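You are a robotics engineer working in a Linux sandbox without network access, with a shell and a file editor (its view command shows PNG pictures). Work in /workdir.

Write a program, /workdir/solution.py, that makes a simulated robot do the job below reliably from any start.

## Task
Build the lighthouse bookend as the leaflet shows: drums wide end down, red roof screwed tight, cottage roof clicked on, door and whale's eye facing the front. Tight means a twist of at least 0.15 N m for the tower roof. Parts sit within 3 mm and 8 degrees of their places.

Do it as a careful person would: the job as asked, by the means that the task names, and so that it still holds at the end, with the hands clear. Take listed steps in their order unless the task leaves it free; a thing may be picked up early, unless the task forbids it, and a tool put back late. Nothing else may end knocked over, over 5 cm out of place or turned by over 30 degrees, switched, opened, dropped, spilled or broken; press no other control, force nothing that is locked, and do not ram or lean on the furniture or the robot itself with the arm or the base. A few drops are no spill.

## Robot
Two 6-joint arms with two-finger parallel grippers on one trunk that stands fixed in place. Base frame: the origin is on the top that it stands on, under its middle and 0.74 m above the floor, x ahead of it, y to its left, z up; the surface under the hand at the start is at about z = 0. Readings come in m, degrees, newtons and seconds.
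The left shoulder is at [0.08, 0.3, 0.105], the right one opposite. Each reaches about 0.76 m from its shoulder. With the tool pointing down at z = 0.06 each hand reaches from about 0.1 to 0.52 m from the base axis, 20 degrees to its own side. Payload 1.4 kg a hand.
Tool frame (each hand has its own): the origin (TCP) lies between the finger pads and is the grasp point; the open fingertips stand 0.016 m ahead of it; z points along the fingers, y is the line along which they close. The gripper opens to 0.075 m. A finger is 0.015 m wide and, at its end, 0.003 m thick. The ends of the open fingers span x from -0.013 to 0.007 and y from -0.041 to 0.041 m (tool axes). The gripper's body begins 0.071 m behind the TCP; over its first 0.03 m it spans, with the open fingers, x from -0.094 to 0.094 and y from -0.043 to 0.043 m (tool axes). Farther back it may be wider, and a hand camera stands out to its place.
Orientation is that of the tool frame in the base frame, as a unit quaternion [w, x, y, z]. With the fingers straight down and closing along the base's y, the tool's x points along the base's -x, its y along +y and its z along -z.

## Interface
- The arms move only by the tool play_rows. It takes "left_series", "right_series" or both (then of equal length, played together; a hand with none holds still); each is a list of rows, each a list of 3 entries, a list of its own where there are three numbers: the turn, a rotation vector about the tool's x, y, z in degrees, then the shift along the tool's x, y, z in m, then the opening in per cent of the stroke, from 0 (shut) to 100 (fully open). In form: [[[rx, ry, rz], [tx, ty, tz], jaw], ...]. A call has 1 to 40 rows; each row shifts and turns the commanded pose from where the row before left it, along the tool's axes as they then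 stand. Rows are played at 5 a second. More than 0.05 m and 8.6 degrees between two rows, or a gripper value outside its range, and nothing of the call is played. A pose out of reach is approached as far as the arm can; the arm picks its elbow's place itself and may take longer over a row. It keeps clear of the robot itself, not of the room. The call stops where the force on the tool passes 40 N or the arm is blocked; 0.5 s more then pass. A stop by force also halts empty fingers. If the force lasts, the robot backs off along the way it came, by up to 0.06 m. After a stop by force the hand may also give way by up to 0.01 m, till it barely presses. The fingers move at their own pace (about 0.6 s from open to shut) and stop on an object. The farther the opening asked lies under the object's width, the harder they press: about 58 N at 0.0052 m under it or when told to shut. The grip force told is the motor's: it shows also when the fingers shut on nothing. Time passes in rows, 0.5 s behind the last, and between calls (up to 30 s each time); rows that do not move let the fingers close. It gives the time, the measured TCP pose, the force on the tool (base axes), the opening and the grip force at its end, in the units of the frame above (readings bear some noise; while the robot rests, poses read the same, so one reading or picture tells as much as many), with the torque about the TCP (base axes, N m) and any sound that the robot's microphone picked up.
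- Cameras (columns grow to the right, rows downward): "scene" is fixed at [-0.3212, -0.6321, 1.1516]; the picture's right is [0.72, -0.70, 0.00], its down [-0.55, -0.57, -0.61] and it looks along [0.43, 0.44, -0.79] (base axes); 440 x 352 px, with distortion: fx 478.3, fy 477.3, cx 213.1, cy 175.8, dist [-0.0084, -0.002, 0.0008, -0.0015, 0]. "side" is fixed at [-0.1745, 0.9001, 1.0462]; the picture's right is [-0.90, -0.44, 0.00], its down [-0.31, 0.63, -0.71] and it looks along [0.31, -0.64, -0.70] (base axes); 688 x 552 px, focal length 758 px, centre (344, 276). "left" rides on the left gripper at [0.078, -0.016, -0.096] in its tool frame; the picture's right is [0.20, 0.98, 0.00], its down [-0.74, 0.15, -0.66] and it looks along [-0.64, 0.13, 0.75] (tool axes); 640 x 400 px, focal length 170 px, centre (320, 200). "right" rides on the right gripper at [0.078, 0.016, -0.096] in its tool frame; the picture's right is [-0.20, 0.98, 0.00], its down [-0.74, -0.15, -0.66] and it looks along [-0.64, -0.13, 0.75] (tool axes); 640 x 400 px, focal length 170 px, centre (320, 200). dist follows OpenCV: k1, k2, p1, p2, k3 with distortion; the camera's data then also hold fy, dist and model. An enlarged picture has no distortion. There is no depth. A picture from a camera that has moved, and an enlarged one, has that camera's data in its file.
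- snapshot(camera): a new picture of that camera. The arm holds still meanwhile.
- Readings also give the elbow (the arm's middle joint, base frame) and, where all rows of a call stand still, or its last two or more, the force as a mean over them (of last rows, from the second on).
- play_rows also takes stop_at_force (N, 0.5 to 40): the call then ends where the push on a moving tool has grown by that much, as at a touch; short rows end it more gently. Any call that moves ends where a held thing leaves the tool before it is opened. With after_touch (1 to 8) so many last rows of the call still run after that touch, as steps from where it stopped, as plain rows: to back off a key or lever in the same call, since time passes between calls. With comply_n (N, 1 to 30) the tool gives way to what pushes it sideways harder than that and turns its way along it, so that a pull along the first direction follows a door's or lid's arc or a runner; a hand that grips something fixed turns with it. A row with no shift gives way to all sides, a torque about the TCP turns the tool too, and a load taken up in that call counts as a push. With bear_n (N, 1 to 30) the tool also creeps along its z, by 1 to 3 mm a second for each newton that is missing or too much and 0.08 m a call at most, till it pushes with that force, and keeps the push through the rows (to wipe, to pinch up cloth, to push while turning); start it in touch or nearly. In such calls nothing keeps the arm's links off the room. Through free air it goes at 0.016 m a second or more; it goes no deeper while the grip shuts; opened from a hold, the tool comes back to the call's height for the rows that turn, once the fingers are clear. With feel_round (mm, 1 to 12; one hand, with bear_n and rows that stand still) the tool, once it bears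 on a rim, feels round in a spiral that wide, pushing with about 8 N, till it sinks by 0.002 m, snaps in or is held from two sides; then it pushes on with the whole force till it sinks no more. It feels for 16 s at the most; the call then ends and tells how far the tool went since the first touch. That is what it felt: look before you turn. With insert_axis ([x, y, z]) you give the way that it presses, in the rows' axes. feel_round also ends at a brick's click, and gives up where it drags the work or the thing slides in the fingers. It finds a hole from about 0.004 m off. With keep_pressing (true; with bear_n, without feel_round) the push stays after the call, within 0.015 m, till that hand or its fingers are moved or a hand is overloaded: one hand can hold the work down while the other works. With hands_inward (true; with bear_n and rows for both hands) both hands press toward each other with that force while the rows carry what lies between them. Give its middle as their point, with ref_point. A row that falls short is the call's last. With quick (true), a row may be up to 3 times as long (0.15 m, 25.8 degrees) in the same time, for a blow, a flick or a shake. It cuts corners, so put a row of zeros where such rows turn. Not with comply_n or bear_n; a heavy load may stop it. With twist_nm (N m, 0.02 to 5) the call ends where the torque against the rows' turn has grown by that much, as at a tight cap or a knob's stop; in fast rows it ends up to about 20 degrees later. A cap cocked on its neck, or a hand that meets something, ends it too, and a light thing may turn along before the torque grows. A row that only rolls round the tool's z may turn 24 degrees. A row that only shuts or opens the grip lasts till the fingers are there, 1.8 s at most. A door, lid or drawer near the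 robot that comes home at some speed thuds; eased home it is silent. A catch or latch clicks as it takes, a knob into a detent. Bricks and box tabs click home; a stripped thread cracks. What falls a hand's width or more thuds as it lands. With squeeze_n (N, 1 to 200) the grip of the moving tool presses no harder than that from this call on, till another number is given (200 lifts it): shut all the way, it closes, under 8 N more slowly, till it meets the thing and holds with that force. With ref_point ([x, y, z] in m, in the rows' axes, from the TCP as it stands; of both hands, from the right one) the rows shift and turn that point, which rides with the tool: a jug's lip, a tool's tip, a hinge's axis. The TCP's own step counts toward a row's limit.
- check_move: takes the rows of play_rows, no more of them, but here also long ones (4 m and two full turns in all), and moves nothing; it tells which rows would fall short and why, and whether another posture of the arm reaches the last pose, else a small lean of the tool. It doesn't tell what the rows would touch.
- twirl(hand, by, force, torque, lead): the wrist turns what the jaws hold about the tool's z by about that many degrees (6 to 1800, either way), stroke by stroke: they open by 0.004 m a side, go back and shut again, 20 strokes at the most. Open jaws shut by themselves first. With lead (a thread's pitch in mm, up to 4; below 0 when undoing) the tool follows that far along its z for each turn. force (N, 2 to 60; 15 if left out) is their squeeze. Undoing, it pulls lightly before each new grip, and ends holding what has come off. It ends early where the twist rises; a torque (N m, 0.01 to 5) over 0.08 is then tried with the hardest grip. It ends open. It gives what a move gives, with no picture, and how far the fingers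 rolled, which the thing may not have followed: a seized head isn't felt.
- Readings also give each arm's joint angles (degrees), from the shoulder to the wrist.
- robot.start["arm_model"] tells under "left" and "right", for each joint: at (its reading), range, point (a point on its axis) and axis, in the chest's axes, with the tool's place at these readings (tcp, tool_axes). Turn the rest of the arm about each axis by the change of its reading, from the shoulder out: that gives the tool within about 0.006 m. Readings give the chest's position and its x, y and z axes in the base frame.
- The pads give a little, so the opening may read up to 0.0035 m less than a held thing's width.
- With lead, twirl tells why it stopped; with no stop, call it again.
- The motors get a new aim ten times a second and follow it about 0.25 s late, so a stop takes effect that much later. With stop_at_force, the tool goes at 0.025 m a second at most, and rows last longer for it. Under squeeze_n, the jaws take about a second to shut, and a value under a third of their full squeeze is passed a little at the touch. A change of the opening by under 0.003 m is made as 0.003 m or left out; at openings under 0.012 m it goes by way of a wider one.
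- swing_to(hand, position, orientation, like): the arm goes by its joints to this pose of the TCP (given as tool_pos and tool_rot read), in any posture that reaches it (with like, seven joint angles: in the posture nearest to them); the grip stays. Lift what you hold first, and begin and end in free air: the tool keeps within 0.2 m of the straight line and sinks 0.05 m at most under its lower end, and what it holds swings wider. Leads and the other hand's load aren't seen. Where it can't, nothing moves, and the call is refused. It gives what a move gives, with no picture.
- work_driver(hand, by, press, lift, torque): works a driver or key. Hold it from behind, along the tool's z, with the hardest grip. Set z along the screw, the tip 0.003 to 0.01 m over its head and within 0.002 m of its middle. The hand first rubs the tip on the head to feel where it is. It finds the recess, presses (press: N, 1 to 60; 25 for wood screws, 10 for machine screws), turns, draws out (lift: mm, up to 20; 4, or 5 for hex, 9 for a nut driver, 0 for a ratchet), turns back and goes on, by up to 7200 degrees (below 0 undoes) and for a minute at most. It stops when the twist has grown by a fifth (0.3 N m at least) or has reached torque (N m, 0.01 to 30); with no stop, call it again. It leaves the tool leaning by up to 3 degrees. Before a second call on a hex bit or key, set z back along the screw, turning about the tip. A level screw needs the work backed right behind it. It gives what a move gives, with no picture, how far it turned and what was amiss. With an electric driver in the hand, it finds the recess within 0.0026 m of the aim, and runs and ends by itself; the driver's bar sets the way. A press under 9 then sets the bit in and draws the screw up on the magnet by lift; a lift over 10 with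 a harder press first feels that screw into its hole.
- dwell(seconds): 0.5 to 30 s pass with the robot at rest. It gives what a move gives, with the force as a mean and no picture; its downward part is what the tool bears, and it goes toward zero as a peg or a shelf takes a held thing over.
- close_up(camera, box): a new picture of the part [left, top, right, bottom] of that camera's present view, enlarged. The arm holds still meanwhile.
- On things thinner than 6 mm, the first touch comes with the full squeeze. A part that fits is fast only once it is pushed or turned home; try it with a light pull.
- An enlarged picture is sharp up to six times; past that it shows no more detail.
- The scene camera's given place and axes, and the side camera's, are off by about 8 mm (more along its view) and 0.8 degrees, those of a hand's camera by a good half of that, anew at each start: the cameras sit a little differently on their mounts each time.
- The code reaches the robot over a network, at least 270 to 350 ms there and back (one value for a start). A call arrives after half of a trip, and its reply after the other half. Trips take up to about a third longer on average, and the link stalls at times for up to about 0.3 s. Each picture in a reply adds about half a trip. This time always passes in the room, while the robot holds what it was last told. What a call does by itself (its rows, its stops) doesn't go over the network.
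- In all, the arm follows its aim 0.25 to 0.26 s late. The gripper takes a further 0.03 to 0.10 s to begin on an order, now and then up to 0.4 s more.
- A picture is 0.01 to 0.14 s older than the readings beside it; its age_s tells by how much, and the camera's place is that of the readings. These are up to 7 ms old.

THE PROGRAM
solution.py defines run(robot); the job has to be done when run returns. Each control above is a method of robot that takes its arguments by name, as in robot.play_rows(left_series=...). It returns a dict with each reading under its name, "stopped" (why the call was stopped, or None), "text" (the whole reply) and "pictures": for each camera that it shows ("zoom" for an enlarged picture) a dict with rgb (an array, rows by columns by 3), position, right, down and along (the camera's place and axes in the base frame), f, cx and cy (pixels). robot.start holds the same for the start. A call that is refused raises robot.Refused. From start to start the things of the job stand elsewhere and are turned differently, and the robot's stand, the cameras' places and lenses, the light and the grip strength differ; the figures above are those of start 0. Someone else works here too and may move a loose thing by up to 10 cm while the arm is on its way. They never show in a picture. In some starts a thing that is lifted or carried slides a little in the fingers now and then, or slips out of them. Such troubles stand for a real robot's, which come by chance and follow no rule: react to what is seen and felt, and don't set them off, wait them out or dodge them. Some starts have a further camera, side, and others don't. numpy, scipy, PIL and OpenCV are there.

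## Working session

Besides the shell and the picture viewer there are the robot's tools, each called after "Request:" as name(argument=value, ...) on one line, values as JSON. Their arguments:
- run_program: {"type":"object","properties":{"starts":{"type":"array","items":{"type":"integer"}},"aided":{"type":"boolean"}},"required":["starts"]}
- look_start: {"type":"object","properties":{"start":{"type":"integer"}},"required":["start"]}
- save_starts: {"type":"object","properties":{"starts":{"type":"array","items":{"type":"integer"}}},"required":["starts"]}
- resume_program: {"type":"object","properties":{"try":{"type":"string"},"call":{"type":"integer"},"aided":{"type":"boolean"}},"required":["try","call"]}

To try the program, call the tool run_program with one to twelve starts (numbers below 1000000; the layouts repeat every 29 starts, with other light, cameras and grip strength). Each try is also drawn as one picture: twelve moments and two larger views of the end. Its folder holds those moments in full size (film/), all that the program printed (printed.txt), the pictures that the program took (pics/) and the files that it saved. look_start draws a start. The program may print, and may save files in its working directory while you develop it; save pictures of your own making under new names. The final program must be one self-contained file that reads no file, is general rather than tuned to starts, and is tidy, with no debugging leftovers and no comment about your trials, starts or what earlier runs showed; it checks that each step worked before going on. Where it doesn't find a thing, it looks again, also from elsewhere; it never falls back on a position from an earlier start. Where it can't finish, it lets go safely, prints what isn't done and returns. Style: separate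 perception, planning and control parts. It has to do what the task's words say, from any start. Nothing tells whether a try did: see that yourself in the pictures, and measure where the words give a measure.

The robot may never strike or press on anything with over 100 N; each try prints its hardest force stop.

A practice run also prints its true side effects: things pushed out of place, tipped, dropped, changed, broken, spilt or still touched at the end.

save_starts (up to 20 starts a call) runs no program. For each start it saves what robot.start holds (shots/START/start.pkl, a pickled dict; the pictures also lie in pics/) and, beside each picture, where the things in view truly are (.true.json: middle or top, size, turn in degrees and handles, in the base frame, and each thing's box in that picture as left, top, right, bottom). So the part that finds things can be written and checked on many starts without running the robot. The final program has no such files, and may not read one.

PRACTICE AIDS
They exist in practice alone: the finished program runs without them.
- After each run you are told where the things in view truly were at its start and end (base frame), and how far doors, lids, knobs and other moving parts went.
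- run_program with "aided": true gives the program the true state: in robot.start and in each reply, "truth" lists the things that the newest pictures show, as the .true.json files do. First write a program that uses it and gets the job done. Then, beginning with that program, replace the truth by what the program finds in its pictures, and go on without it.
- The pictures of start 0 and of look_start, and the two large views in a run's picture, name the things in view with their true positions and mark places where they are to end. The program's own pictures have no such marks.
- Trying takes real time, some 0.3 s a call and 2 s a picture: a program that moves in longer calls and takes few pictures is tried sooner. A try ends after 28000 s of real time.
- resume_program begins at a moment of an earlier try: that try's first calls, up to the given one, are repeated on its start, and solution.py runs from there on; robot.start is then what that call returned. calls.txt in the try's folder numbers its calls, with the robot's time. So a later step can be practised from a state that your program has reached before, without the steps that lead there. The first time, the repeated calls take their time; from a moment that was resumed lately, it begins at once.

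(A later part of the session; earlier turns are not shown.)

View /workdir/tmp/scenes0.png

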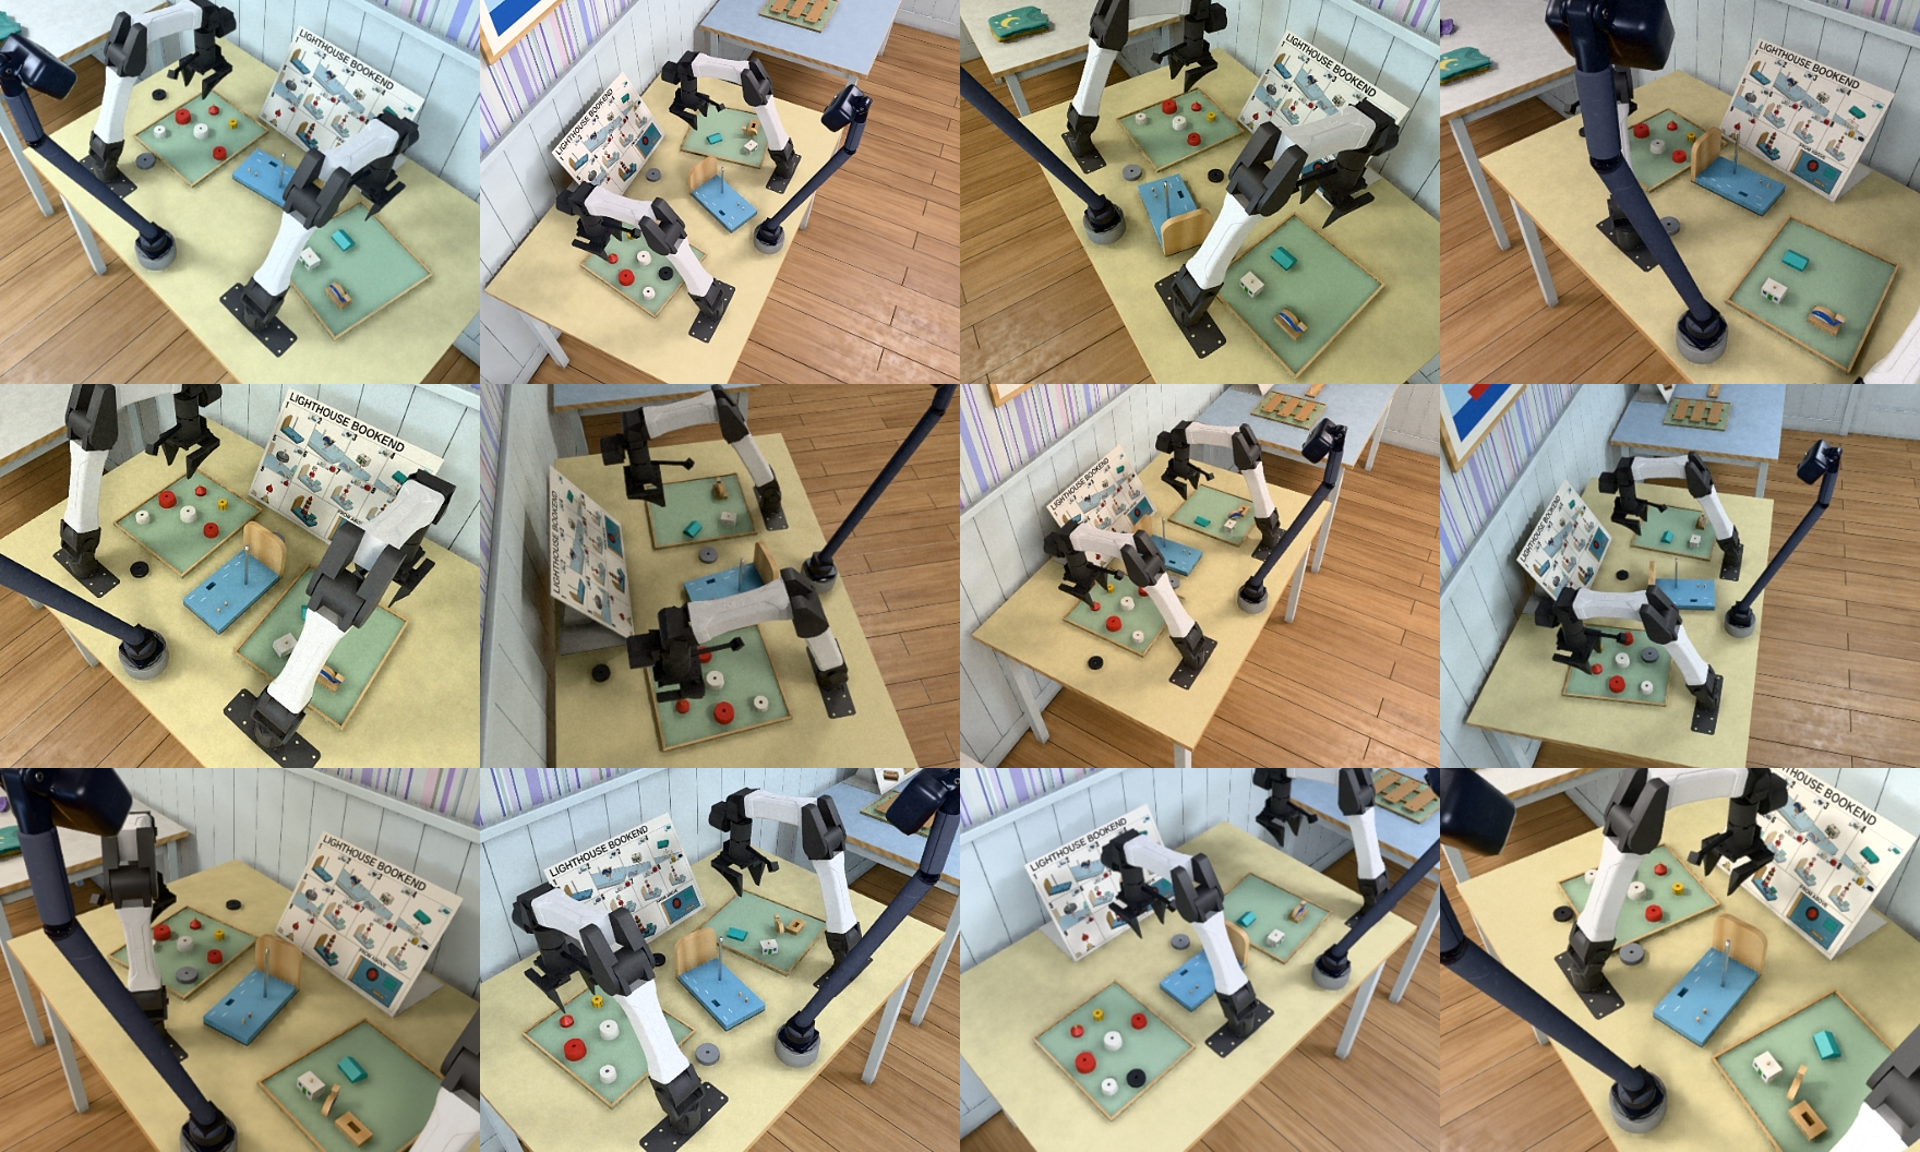

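```bash
cd /workdir; python3 -c "
import json,glob,pickle
import numpy as np
for s in range(29):
    T={}
    for f in glob.glob(f'shots/{s}/pics/*.true.json'):
        for t in json.load(open(f))['things']: T[t['name']]=t
    S=pickle.load(open(f'shots/{s}/start.pkl','rb'))
    g=lambda n: (('%.2f,%.2f'%tuple(T[n]['centre'][:2])) if n in T else 'none')
    y=lambda n: (T[n]['yaw'] if n in T else None)
    print(s,'base',g('bookend base'),y('bookend base'),'rock',g('rock disc'),'gal',g('gallery disc'),'ttray',g('tower tray'),'itray',g('island tray'),'leaf',g('lighthouse bookend leaflet'),'L',np.round(S['left_tool_pos'],2),'R',np.round(S['right_tool_pos'],2), 'maxtilt',max(t['tilt'] for t in T.values()), len(T))
for s in range(29):
    S=pickle.load(open(f'shots/{s}/start.pkl','rb'))
    print(s,[ (c,np.round(p['position'],2).tolist(),p['f']) for c,p in S['pictures'].items() if c in('scene','side')], S['pictures']['left']['f'], S['chest position'])
"
```

```text
0 base 0.38,-0.06 99.0 rock 0.17,0.26 gal 0.37,0.45 ttray 0.35,0.23 itray 0.32,-0.36 leaf 0.62,-0.05 L [0.4  0.3  0.12] R [ 0.4  -0.3   0.12] maxtilt 0 15
1 base 0.20,-0.07 157.0 rock 0.48,-0.07 gal 0.24,0.26 ttray 0.33,0.24 itray 0.32,-0.38 leaf 0.63,-0.06 L [0.4  0.3  0.12] R [ 0.4  -0.3   0.12] maxtilt 0 15
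2 base 0.16,-0.06 80.0 rock 0.14,0.13 gal 0.33,-0.01 ttray 0.35,0.23 itray 0.30,-0.38 leaf 0.62,-0.05 L [0.4  0.3  0.12] R [ 0.4  -0.3   0.12] maxtilt 0 15
3 base 0.39,0.26 -80.0 rock 0.16,0.27 gal 0.24,0.74 ttray 0.35,0.53 itray 0.28,-0.07 leaf none L [0.19 0.63 0.1 ] R [ 0.4  -0.3   0.12] maxtilt 0 14
4 base 0.26,-0.02 178.0 rock 0.44,0.00 gal 0.15,0.19 ttray 0.35,0.23 itray 0.30,-0.26 leaf 0.63,-0.04 L [0.4  0.3  0.12] R [ 0.4  -0.3   0.12] maxtilt 0 15
5 base 0.26,0.00 10.0 rock 0.29,-0.14 gal 0.62,0.18 ttray 0.34,0.26 itray 0.28,-0.33 leaf 0.62,-0.10 L [0.39 0.3  0.12] R [ 0.4  -0.3   0.12] maxtilt 0 15
6 base 0.36,-0.06 -178.0 rock 0.28,0.05 gal 0.32,0.45 ttray 0.35,0.23 itray 0.30,-0.36 leaf 0.62,-0.05 L [0.4  0.3  0.12] R [ 0.39 -0.3   0.13] maxtilt 0 15
7 base 0.21,-0.09 -171.0 rock 0.26,0.18 gal 0.44,-0.14 ttray 0.34,0.22 itray 0.29,-0.42 leaf 0.63,-0.12 L [0.4  0.3  0.12] R [ 0.4  -0.3   0.12] maxtilt 0 15
8 base 0.30,0.24 -163.0 rock 0.23,0.41 gal 0.53,0.61 ttray 0.30,0.52 itray 0.31,-0.08 leaf none L [0.16 0.54 0.13] R [ 0.4  -0.3   0.12] maxtilt 0 14
9 base 0.25,-0.01 168.0 rock 0.14,0.15 gal 0.46,0.01 ttray 0.35,0.26 itray 0.33,-0.29 leaf 0.62,-0.05 L [0.4  0.3  0.12] R [ 0.39 -0.3   0.12] maxtilt 0 15
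10 base 0.24,0.25 91.0 rock 0.38,0.20 gal 0.13,0.59 ttray 0.25,0.56 itray 0.28,-0.06 leaf 0.63,0.26 L [0.4  0.3  0.12] R [ 0.4  -0.3   0.12] maxtilt 0 15
11 base 0.25,0.12 -161.0 rock 0.17,0.30 gal 0.10,0.50 ttray 0.28,0.46 itray 0.31,-0.14 leaf 0.61,0.26 L [0.4  0.3  0.12] R [ 0.4  -0.3   0.12] maxtilt 0 15
12 base 0.36,0.24 98.0 rock 0.21,0.16 gal 0.19,0.44 ttray 0.27,0.52 itray 0.32,-0.08 leaf none L [0.19 0.63 0.12] R [ 0.4  -0.3   0.12] maxtilt 0 14
13 base 0.39,0.05 -97.0 rock 0.22,0.52 gal 0.18,-0.02 ttray 0.35,0.33 itray 0.34,-0.24 leaf 0.62,0.05 L [0.4  0.3  0.11] R [ 0.4  -0.3   0.12] maxtilt 0 15
14 base 0.37,0.20 11.0 rock 0.42,0.35 gal 0.17,0.69 ttray 0.35,0.53 itray 0.26,-0.06 leaf none L [0.16 0.54 0.13] R [ 0.4  -0.3   0.12] maxtilt 0 14
15 base 0.25,-0.09 166.0 rock 0.10,0.16 gal 0.33,0.43 ttray 0.35,0.23 itray 0.30,-0.37 leaf 0.62,-0.16 L [0.4  0.3  0.12] R [ 0.4  -0.3   0.12] maxtilt 0 15
16 base 0.35,0.23 8.0 rock 0.22,0.48 gal 0.42,0.70 ttray 0.33,0.48 itray 0.29,-0.06 leaf 0.63,0.17 L [0.4  0.3  0.12] R [ 0.4  -0.3   0.11] maxtilt 0 15
17 base 0.32,-0.16 -86.0 rock 0.44,-0.19 gal 0.16,-0.12 ttray 0.31,0.18 itray 0.31,-0.48 leaf 0.59,-0.06 L [0.39 0.3  0.12] R [ 0.4  -0.3   0.12] maxtilt 0 15
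18 base 0.36,0.28 -169.0 rock 0.39,0.71 gal 0.48,0.54 ttray 0.28,0.52 itray 0.27,-0.03 leaf none L [0.19 0.63 0.11] R [ 0.4  -0.3   0.12] maxtilt 0 14
19 base 0.26,-0.05 -52.0 rock 0.33,0.46 gal 0.24,0.15 ttray 0.30,0.23 itray 0.30,-0.36 leaf 0.57,-0.05 L [0.39 0.3  0.12] R [ 0.4  -0.3   0.12] maxtilt 0 15
20 base 0.36,0.27 -91.0 rock 0.48,0.25 gal 0.20,0.21 ttray 0.27,0.57 itray 0.34,-0.01 leaf 0.62,0.25 L [0.4  0.3  0.12] R [ 0.4  -0.3   0.12] maxtilt 0 15
21 base 0.29,-0.05 126.0 rock 0.28,0.17 gal 0.15,0.42 ttray 0.35,0.23 itray 0.30,-0.36 leaf 0.63,-0.06 L [0.4  0.3  0.12] R [ 0.4  -0.3   0.12] maxtilt 0 15
22 base 0.37,-0.18 1.0 rock 0.12,-0.05 gal 0.17,-0.17 ttray 0.28,0.10 itray 0.32,-0.46 leaf 0.62,-0.15 L [0.4  0.3  0.11] R [ 0.4  -0.3   0.12] maxtilt 0 15
23 base 0.32,0.01 -4.0 rock 0.14,0.15 gal 0.21,0.37 ttray 0.33,0.35 itray 0.32,-0.26 leaf 0.61,0.04 L [0.4  0.3  0.12] R [ 0.4  -0.3   0.12] maxtilt 0 15
24 base 0.28,-0.07 148.0 rock 0.24,0.15 gal 0.39,0.44 ttray 0.35,0.23 itray 0.31,-0.37 leaf 0.63,-0.09 L [0.4  0.3  0.12] R [ 0.4  -0.3   0.12] maxtilt 0 15
25 base 0.37,0.27 26.0 rock 0.16,0.49 gal 0.25,0.44 ttray 0.35,0.53 itray 0.30,-0.02 leaf none L [0.16 0.54 0.13] R [ 0.4  -0.3   0.12] maxtilt 0 14
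26 base 0.33,0.25 -95.0 rock 0.18,0.29 gal 0.04,0.58 ttray 0.35,0.53 itray 0.27,-0.06 leaf none L [0.16 0.54 0.13] R [ 0.4  -0.3   0.12] maxtilt 0 14
27 base 0.25,0.29 -179.0 rock 0.21,0.52 gal 0.15,0.71 ttray 0.31,0.51 itray 0.24,-0.01 leaf none L [0.09 0.64 0.13] R [ 0.4  -0.3   0.12] maxtilt 4 14
28 base 0.28,0.17 12.0 rock 0.46,0.16 gal 0.27,0.36 ttray 0.32,0.44 itray 0.28,-0.08 leaf 0.62,0.18 L [0.4  0.3  0.12] R [ 0.4  -0.3   0.12] maxtilt 0 15
0 [('scene', [-0.32, -0.63, 1.15], 478.3), ('side', [-0.17, 0.9, 1.05], 758.3)] 169.5 [0.0, 0.0002, 0.1049]
1 [('scene', [-0.22, 0.89, 1.48], 478.3), ('side', [0.51, -0.53, 0.9], 609.6)] 169.5 [-0.0, -0.0001, 0.105]
2 [('scene', [-0.13, -0.61, 0.85], 368.8), ('side', [-0.45, 0.89, 1.39], 758.3)] 169.5 [-0.0, -0.0001, 0.105]
3 [('scene', [-0.34, -0.3, 0.81], 418.7), ('side', [0.28, 1.31, 1.03], 687.7)] 169.5 [0.0, -0.0, 0.1051]
4 [('scene', [-0.17, -0.41, 0.84], 386.2), ('side', [-0.67, 0.83, 1.24], 758.3)] 169.5 [0.0002, 0.0, 0.1049]
5 [('scene', [0.45, 0.79, 1.19], 474.6), ('side', [-0.31, 0.87, 1.49], 758.3)] 169.5 [0.0, -0.0, 0.1052]
6 [('scene', [-0.37, 1.11, 1.34], 478.3), ('side', [-0.2, -0.55, 1.23], 758.3)] 169.5 [-0.0001, -0.0001, 0.1051]
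7 [('scene', [0.01, 1.08, 1.37], 478.3), ('side', [-1.13, 1.39, 1.0], 758.3)] 169.5 [-0.0, -0.0001, 0.105]
8 [('scene', [-0.28, -0.43, 0.82], 474.7), ('side', [0.21, 1.26, 1.03], 758.3)] 169.5 [-0.0002, -0.0001, 0.1051]
9 [('scene', [-0.37, 0.68, 0.97], 478.3), ('side', [-0.85, 1.17, 1.55], 758.3)] 169.5 [0.0, 0.0001, 0.1051]
10 [('scene', [-0.41, 0.91, 1.11], 478.3), ('side', [-0.11, -0.43, 0.86], 660.4)] 169.5 [-0.0001, 0.0001, 0.1051]
11 [('scene', [-0.16, -0.36, 0.9], 478.3), ('side', [-0.47, 1.18, 1.35], 758.3)] 169.5 [0.0002, -0.0002, 0.105]
12 [('scene', [-0.23, -0.51, 0.68], 478.3), ('side', [0.33, -0.39, 0.94], 635.2)] 169.5 [-0.0002, 0.0002, 0.1051]
13 [('scene', [-0.19, -0.58, 1.16], 478.3), ('side', [0.05, 0.86, 1.19], 737.6)] 169.5 [-0.0, 0.0, 0.1049]
14 [('scene', [-0.06, -0.63, 0.67], 418.4), ('side', [-0.47, 1.6, 1.02], 758.3)] 169.5 [0.0001, -0.0001, 0.1051]
15 [('scene', [-0.24, 0.88, 1.01], 478.3), ('side', [-0.13, -0.47, 0.87], 573.4)] 169.5 [0.0001, -0.0001, 0.105]
16 [('scene', [-0.39, 0.94, 1.17], 478.3), ('side', [0.57, 0.88, 0.91], 479.4)] 169.5 [0.0, 0.0001, 0.1051]
17 [('scene', [-0.39, 1.03, 1.21], 478.3), ('side', [0.14, 0.59, 0.74], 603.1)] 169.5 [0.0001, 0.0001, 0.1049]
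18 [('scene', [-0.03, -0.31, 1.03], 404.8), ('side', [0.63, -0.23, 1.02], 663.1)] 169.5 [-0.0002, -0.0001, 0.1049]
19 [('scene', [-0.22, -0.62, 1.2], 478.3), ('side', [0.55, -0.44, 0.93], 644.8)] 169.5 [0.0001, 0.0, 0.1052]
20 [('scene', [0.26, 0.95, 0.78], 341.0), ('side', [-0.18, 0.09, 1.43], 758.3)] 169.5 [0.0, -0.0002, 0.1049]
21 [('scene', [0.22, -0.57, 0.96], 317.9), ('side', [-0.09, 0.74, 1.24], 758.3)] 169.5 [-0.0, 0.0, 0.1051]
22 [('scene', [-0.23, 0.31, 0.85], 415.5), ('side', [-0.6, 0.68, 1.39], 758.3)] 169.5 [0.0001, -0.0001, 0.1049]
23 [('scene', [-0.29, 0.58, 1.19], 478.3), ('side', [-0.14, -0.32, 0.91], 585.7)] 169.5 [-0.0001, -0.0001, 0.1049]
24 [('scene', [-0.39, 0.8, 1.0], 478.3), ('side', [-0.84, 1.34, 1.57], 758.3)] 169.5 [-0.0, -0.0, 0.1051]
25 [('scene', [-0.13, -0.32, 0.92], 469.2), ('side', [0.64, -0.48, 1.25], 758.3)] 169.5 [0.0, -0.0001, 0.105]
26 [('scene', [-0.07, -0.41, 0.96], 427.6), ('side', [0.61, -0.26, 0.97], 611.0)] 169.5 [-0.0001, 0.0002, 0.1049]
27 [('scene', [-0.1, -0.38, 0.97], 469.5), ('side', [0.28, 0.96, 0.91], 557.1)] 169.5 [-0.0, 0.0, 0.1049]
28 [('scene', [-0.19, 0.68, 0.78], 468.5), ('side', [-0.05, -0.36, 0.9], 758.3)] 169.5 [0.0, -0.0001, 0.1052]
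```

```bash
cd /workdir; cat > solution.py <<'EOF'
import numpy as np
from PIL import Image
def run(robot):
    T={t['name']:t for t in robot.start['truth']} if isinstance(robot.start.get('truth'),list) else None
    print(type(robot.start.get('truth')), robot.start.get('truth'))
    print([a for a in dir(robot) if not a.startswith('_')])
    boxes=[('scene',[255,25,435,169]),('scene',[260,50,350,122]),('scene',[320,70,410,142]),('scene',[255,85,345,157]),('scene',[315,105,405,177])]
    for i,(c,b) in enumerate(boxes):
        r=robot.close_up(camera=c,box=b)
        p=r['pictures']['zoom']
        print(r['text'], {k:(v if k!='rgb' else v.shape) for k,v in p.items()})
EOF
```

```text
(no output)
```

Request:
run_program(starts=[8], aided=true)

```text
start 8: the program ran to its end; ended at 3 s after 5 calls; force stops 0; side effects: none; picture: runs/003_start8/film.png
truly, at the start (base frame, m): bookend base middle [0.297, 0.237, 0.083], turned -163.0 degrees; rock disc middle [0.231, 0.414, 0.013], turned -76.0 degrees; large red drum middle [0.275, 0.601, 0.018], turned -76.0 degrees; large white drum middle [0.297, 0.519, 0.018], turned -76.0 degrees; small red drum middle [0.328, 0.43, 0.016], turned 19.0 degrees; small white drum middle [0.22, 0.573, 0.016], turned 16.0 degrees; gallery disc middle [0.53, 0.611, 0.006], turned 154.0 degrees; lantern drum middle [0.394, 0.5, 0.016], turned -76.0 degrees; toy cottage middle [0.23, -0.019, 0.023], turned -92.0 degrees; toy whale middle [0.227, -0.073, 0.025], turned 22.0 degrees; tower roof middle [0.373, 0.583, 0.022], turned -76.0 degrees; cottage roof middle [0.329, -0.039, 0.017], turned 78.0 degrees; tower tray middle [0.297, 0.519, 0.006], turned -76.0 degrees; island tray middle [0.307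, -0.082, 0.01], turned -92.0 degrees
truly, at the end (base frame, m): bookend base middle [0.297, 0.237, 0.083], turned -163.0 degrees; rock disc middle [0.231, 0.414, 0.013], turned -76.0 degrees; large red drum middle [0.275, 0.601, 0.018], turned -76.0 degrees; large white drum middle [0.297, 0.519, 0.018], turned -76.0 degrees; small red drum middle [0.328, 0.43, 0.016], turned 19.0 degrees; small white drum middle [0.22, 0.573, 0.016], turned 16.0 degrees; gallery disc middle [0.53, 0.611, 0.006], turned 154.0 degrees; lantern drum middle [0.394, 0.5, 0.016], turned -76.0 degrees; toy cottage middle [0.23, -0.019, 0.023], turned -92.0 degrees; toy whale middle [0.227, -0.073, 0.025], turned 22.0 degrees; tower roof middle [0.373, 0.583, 0.022], turned -76.0 degrees; cottage roof middle [0.329, -0.039, 0.017], turned 78.0 degrees; tower tray middle [0.297, 0.519, 0.006], turned -76.0 degrees; island tray middle [0.307, -0.082, 0.01], turned -92.0 degrees
 0.016], 'size': [0.026, 0.025, 0.02], 'yaw': -76.0, 'tilt': 0, 'foot_top_z': [0.006, 0.026]}, {'name': 'toy cottage', 'centre': [0.23, -0.019, 0.023], 'size': [0.044, 0.032, 0.033], 'yaw': -92.0, 'tilt': 0, 'foot_top_z': [0.006, 0.039]}, {'name': 'toy whale', 'centre': [0.227, -0.073, 0.025], 'size': [0.061, 0.012, 0.038], 'yaw': 22.0, 'tilt': 0, 'foot_top_z': [0.006, 0.044]}, {'name': 'tower roof', 'centre': [0.373, 0.583, 0.022], 'size': [0.033, 0.031, 0.031], 'yaw': -76.0, 'tilt': 0, 'foot_top_z': [0.006, 0.037]}, {'name': 'cottage roof', 'centre': [0.329, -0.039, 0.017], 'size': [0.05, 0.038, 0.022], 'yaw': 78.0, 'tilt': 0, 'foot_top_z': [0.006, 0.028]}, {'name': 'tower tray', 'centre': [0.297, 0.519, 0.006], 'size': [0.27, 0.31, 0.012], 'yaw': -76.0, 'tilt': 0, 'foot_top_z': [0.0, 0.012]}, {'name': 'island tray',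 'centre': [0.307, -0.082, 0.01], 'size': [0.27, 0.31, 0.02], 'yaw': -92.0, 'tilt': 0, 'foot_top_z': [0.0, 0.02]}]
['Refused', 'start']
2.42 times; it has an f, cx and cy of its own {'position': array([-0.2756, -0.4254,  0.8154]), 'right': array([ 0.789 , -0.6144,  0.    ]), 'down': array([-0.3773, -0.4844, -0.7893]), 'along': array([ 0.485 ,  0.6227, -0.614 ]), 'f': 1147.2, 'cx': -100.5, 'cy': 367.1, 'age_s': 0.116, 'rgb': (351, 440, 3)}
4.84 times; it has an f, cx and cy of its own {'position': array([-0.2756, -0.4254,  0.8154]), 'right': array([ 0.789 , -0.6144,  0.    ]), 'down': array([-0.3773, -0.4844, -0.7893]), 'along': array([ 0.485 ,  0.6227, -0.614 ]), 'f': 2298.4, 'cx': -226.3, 'cy': 612.1, 'age_s': 0.118, 'rgb': (351, 440, 3)}
4.83 times; it has an f, cx and cy of its own {'position': array([-0.2756, -0.4254,  0.8154]), 'right': array([ 0.789 , -0.6144,  0.    ]), 'down': array([-0.3773, -0.4844, -0.7893]), 'along': array([ 0.485 ,  0.6227, -0.614 ]), 'f': 2293.1, 'cx': -516.5, 'cy': 514.3, 'age_s': 0.14, 'rgb': (351, 440, 3)}
4.85 times; it has an f, cx and cy of its own {'position': array([-0.2756, -0.4254,  0.8154]), 'right': array([ 0.789 , -0.6144,  0.    ]), 'down': array([-0.3773, -0.4844, -0.7893]), 'along': array([ 0.485 ,  0.6227, -0.614 ]), 'f': 2301.1, 'cx': -202.3, 'cy': 442.1, 'age_s': 0.119, 'rgb': (351, 440, 3)}
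4.84 times; it has an f, cx and cy of its own {'position': array([-0.2756, -0.4254,  0.8154]), 'right': array([ 0.789 , -0.6144,  0.    ]), 'down': array([-0.3773, -0.4844, -0.7893]), 'along': array([ 0.485 ,  0.6227, -0.614 ]), 'f': 2298.4, 'cx': -493.4, 'cy': 345.0, 'age_s': 0.112, 'rgb': (351, 440, 3)}
```

```bash
cd /workdir; ls -R runs/003_start8; cat runs/003_start8/calls.txt; python3 -c "
from PIL import Image
import glob
fs=sorted(glob.glob('runs/003_start8/pics/*zoom*.png'))
W=Image.new('RGB',(2*880,2*702))
for i,f in enumerate(fs[1:5]):
    W.paste(Image.open(f).resize((880,702),Image.LANCZOS),((i%2)*880,(i//2)*702))
W.save('tmp/a.png')
"
```

```text
runs/003_start8:
calls.txt
film
film.png
pics
printed.txt
solution.py

runs/003_start8/film:
00_0s.png
01_0s.png
02_0s.png
03_0s.png
04_0s.png
05_0s.png
06_3s.png
07_3s.png
08_3s.png
09_3s.png
10_3s.png
11_3s.png

runs/003_start8/pics:
000_left.json
000_left.png
000_right.json
000_right.png
000_scene.json
000_scene.png
000_side.json
000_side.png
001_zoom.json
001_zoom.png
002_zoom.json
002_zoom.png
003_zoom.json
003_zoom.png
004_zoom.json
004_zoom.png
005_zoom.json
005_zoom.png
1 0.3 s close_up
2 0.8 s close_up
3 1.3 s close_up
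4 1.8 s close_up
5 2.4 s close_up
```

View /workdir/tmp/a.png

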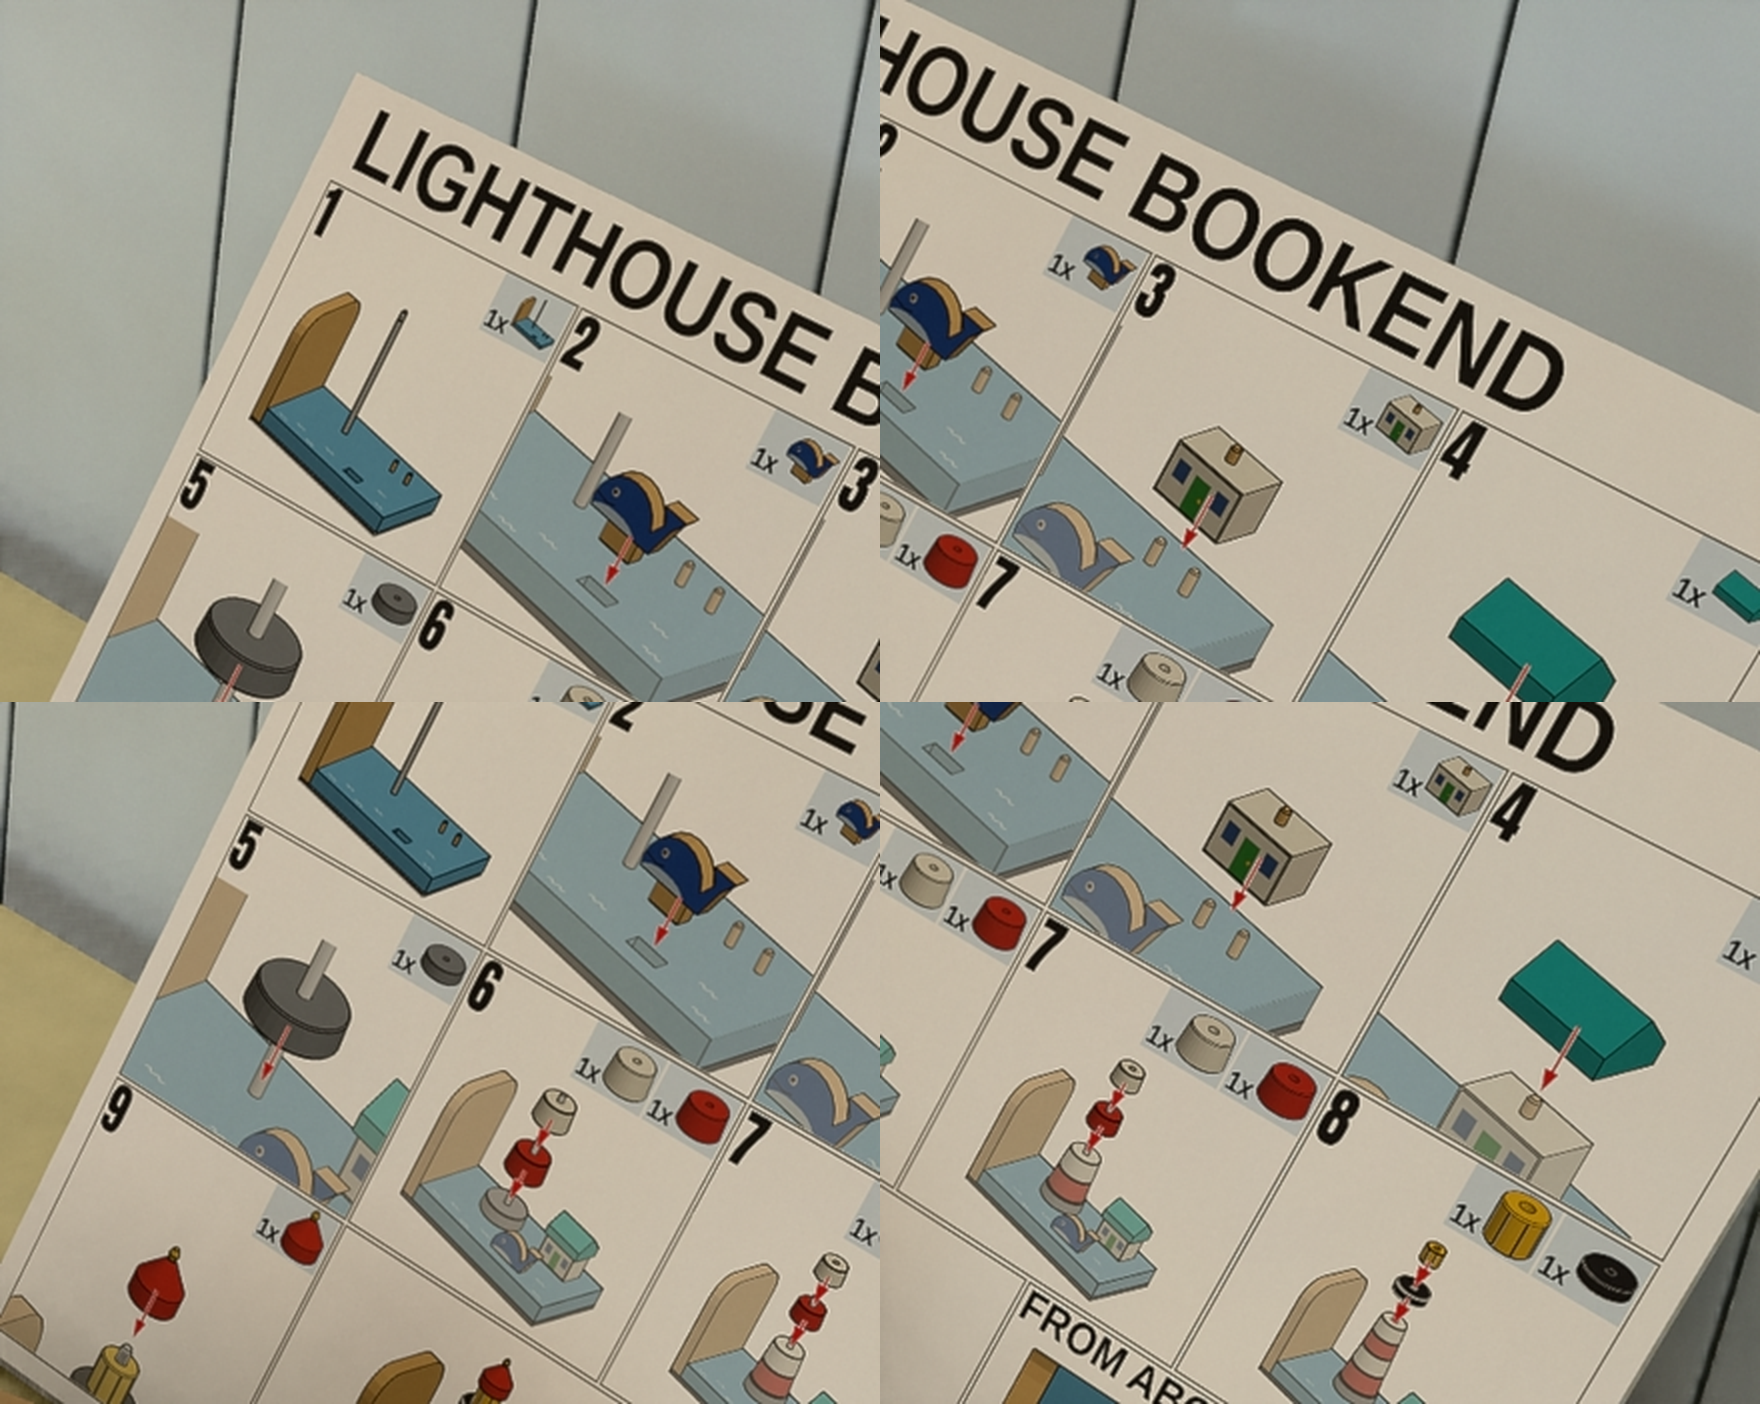

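View /workdir/runs/003_start8/film.png

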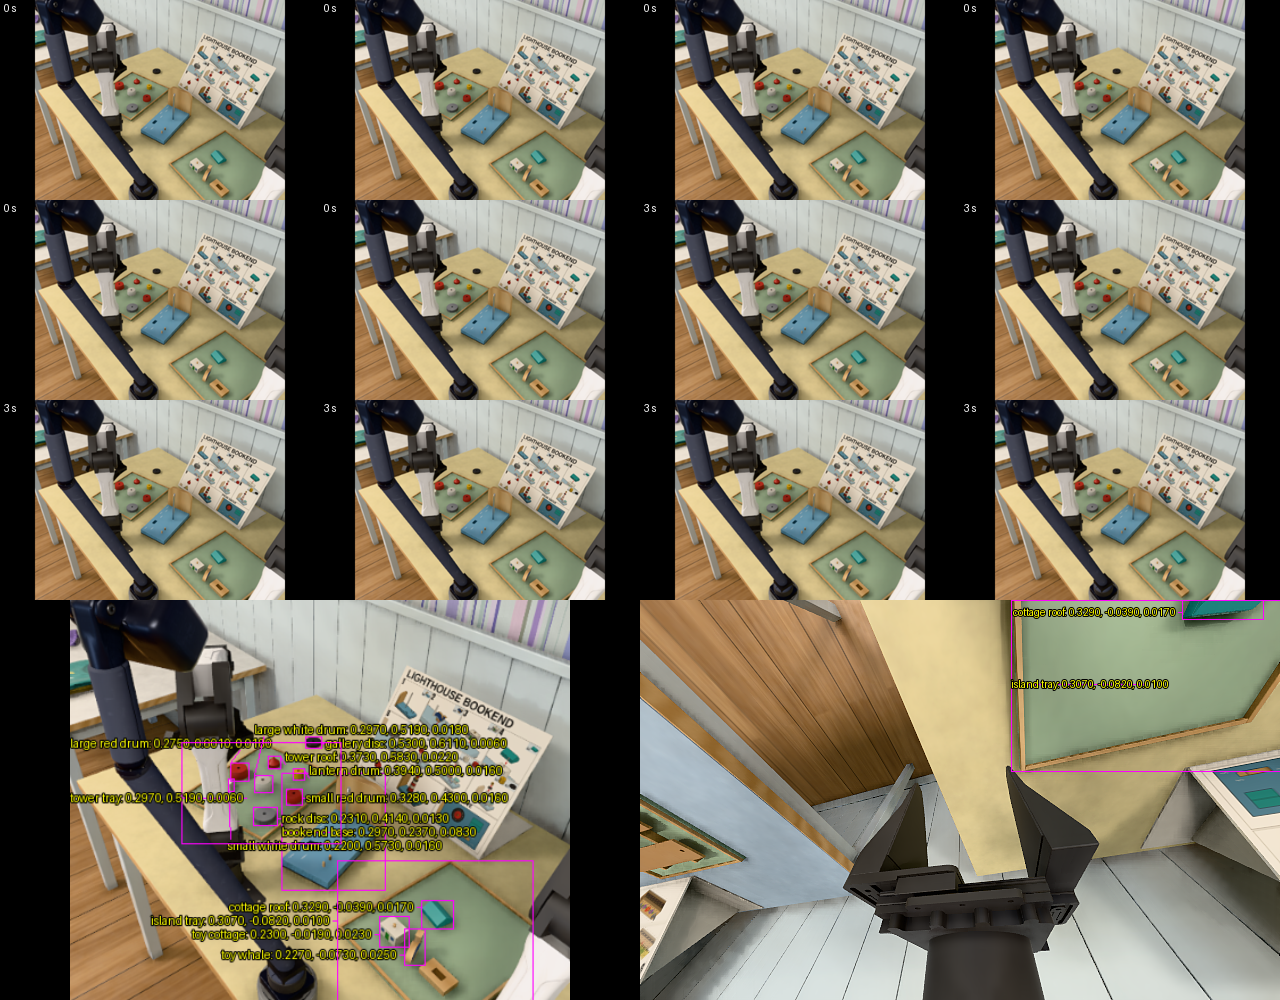

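```bash
cd /workdir; cat > solution.py <<'EOF'
import numpy as np
def proj(p,X):
    d=np.array(X)-p['position']; z=d@p['along']
    return np.array([p['cx']+p['f']*(d@p['right'])/z, p['cy']+p['f']*(d@p['down'])/z])
def run(robot):
    T={t['name']:t for t in robot.start['truth']}
    P=robot.start['pictures']
    for b in [[250,125,330,189],[300,150,390,222]]:
        robot.close_up(camera='scene',box=b)
    for c in ('scene','side'):
        p=P[c]; h,w=p['rgb'].shape[:2]
        for n,z,k in (('bookend base',0.06,3),('bookend base',0.02,6),('toy whale',None,6),('toy cottage',None,6),('tower roof',None,6),('large white drum',None,6)):
            X=list(T[n]['centre'])
            if z is not None: X[2]=z
            u,v=proj(p,X)
            b=[u-w/k/2,v-h/k/2,u+w/k/2,v+h/k/2]
            try: robot.close_up(camera=c,box=[int(x) for x in b])
            except robot.Refused as e: print(e)
EOF
cat > mont.py <<'EOF'
import sys,glob
from PIL import Image, ImageDraw
def mont(files,out,cols=3,w=640,h=None):
    ims=[Image.open(f).convert('RGB') for f in files]
    h=h or int(w*ims[0].size[1]/ims[0].size[0])
    rows=(len(ims)+cols-1)//cols
    W=Image.new('RGB',(cols*w,rows*h))
    for i,(im,f) in enumerate(zip(ims,files)):
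        s=min(w/im.size[0],h/im.size[1])
        im=im.resize((int(im.size[0]*s),int(im.size[1]*s)),Image.LANCZOS)
        ImageDraw.Draw(im).text((3,3),f.split('/')[-1][:-4],fill=(255,0,255))
        W.paste(im,((i%cols)*w,(i//cols)*h))
    W.save(out)
if __name__=='__main__':
    mont(sys.argv[4:],sys.argv[1],int(sys.argv[2]),int(sys.argv[3]))
EOF
```

```text
(no output)
```

Request:
run_program(starts=[8,12], aided=true)

```text
start 8: the program ran to its end; ended at 7 s after 14 calls; force stops 0; side effects: none; picture: runs/004_start8/film.png
truly, at the start (base frame, m): bookend base middle [0.297, 0.237, 0.083], turned -163.0 degrees; rock disc middle [0.231, 0.414, 0.013], turned -76.0 degrees; large red drum middle [0.275, 0.601, 0.018], turned -76.0 degrees; large white drum middle [0.297, 0.519, 0.018], turned -76.0 degrees; small red drum middle [0.328, 0.43, 0.016], turned 19.0 degrees; small white drum middle [0.22, 0.573, 0.016], turned 16.0 degrees; gallery disc middle [0.53, 0.611, 0.006], turned 154.0 degrees; lantern drum middle [0.394, 0.5, 0.016], turned -76.0 degrees; toy cottage middle [0.23, -0.019, 0.023], turned -92.0 degrees; toy whale middle [0.227, -0.073, 0.025], turned 22.0 degrees; tower roof middle [0.373, 0.583, 0.022], turned -76.0 degrees; cottage roof middle [0.329, -0.039, 0.017], turned 78.0 degrees; tower tray middle [0.297, 0.519, 0.006], turned -76.0 degrees; island tray middle [0.307, -0.082, 0.01], turned -92.0 degrees
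truly, at the end (base frame, m): bookend base middle [0.297, 0.237, 0.083], turned -163.0 degrees; rock disc middle [0.231, 0.414, 0.013], turned -76.0 degrees; large red drum middle [0.275, 0.601, 0.018], turned -76.0 degrees; large white drum middle [0.297, 0.519, 0.018], turned -76.0 degrees; small red drum middle [0.328, 0.43, 0.016], turned 19.0 degrees; small white drum middle [0.22, 0.573, 0.016], turned 16.0 degrees; gallery disc middle [0.53, 0.611, 0.006], turned 154.0 degrees; lantern drum middle [0.394, 0.5, 0.016], turned -76.0 degrees; toy cottage middle [0.23, -0.019, 0.023], turned -92.0 degrees; toy whale middle [0.227, -0.073, 0.025], turned 22.0 degrees; tower roof middle [0.373, 0.583, 0.022], turned -76.0 degrees; cottage roof middle [0.329, -0.039, 0.017], turned 78.0 degrees; tower tray middle [0.297, 0.519, 0.006], turned -76.0 degrees; island tray middle [0.307, -0.082, 0.01], turned -92.0 degrees

start 12: the program ran to its end; ended at 6 s after 14 calls; force stops 0; side effects: none; picture: runs/004_start12/film.png
truly, at the start (base frame, m): bookend base middle [0.358, 0.242, 0.083], turned 98.0 degrees; rock disc middle [0.21, 0.163, 0.007], turned -69.0 degrees; large red drum middle [0.272, 0.601, 0.018], turned -91.0 degrees; large white drum middle [0.252, 0.523, 0.018], turned 146.0 degrees; small red drum middle [0.268, 0.441, 0.016], turned -117.0 degrees; small white drum middle [0.182, 0.602, 0.016], turned -91.0 degrees; gallery disc middle [0.192, 0.437, 0.012], turned 49.0 degrees; lantern drum middle [0.361, 0.472, 0.016], turned -91.0 degrees; toy cottage middle [0.27, -0.001, 0.023], turned 123.0 degrees; toy whale middle [0.232, -0.124, 0.027], turned -99.0 degrees; tower roof middle [0.362, 0.558, 0.022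], turned -91.0 degrees; cottage roof middle [0.359, -0.025, 0.017], turned -99.0 degrees; tower tray middle [0.272, 0.516, 0.006], turned -91.0 degrees; island tray middle [0.32, -0.079, 0.01], turned -99.0 degrees
truly, at the end (base frame, m): bookend base middle [0.358, 0.242, 0.083], turned 98.0 degrees; rock disc middle [0.21, 0.163, 0.007], turned -69.0 degrees; large red drum middle [0.272, 0.601, 0.018], turned -91.0 degrees; large white drum middle [0.252, 0.523, 0.018], turned 146.0 degrees; small red drum middle [0.268, 0.441, 0.016], turned -117.0 degrees; small white drum middle [0.182, 0.602, 0.016], turned -91.0 degrees; gallery disc middle [0.192, 0.437, 0.012], turned 49.0 degrees; lantern drum middle [0.361, 0.472, 0.016], turned -91.0 degrees; toy cottage middle [0.27, -0.001, 0.023], turned 123.0 degrees; toy whale middle [0.232, -0.124, 0.027], turned -99.0 degrees; tower roof middle [0.362, 0.558, 0.022], turned -91.0 degrees; cottage roof middle [0.359, -0.025, 0.017], turned -99.0 degrees; tower tray middle [0.272, 0.516, 0.006], turned -91.0 degrees; island tray middle [0.32, -0.079, 0.01], turned -99.0 degrees
```

```bash
cd /workdir; python3 mont.py tmp/a.png 3 600 runs/004_start8/pics/00[1-9]_zoom.png;  python3 mont.py tmp/b.png 3 640 runs/004_start12/pics/00[3-6]_zoom.png runs/004_start12/pics/009_zoom.png runs/004_start12/pics/01[0-4]_zoom.png
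```

```text
(no output)
```

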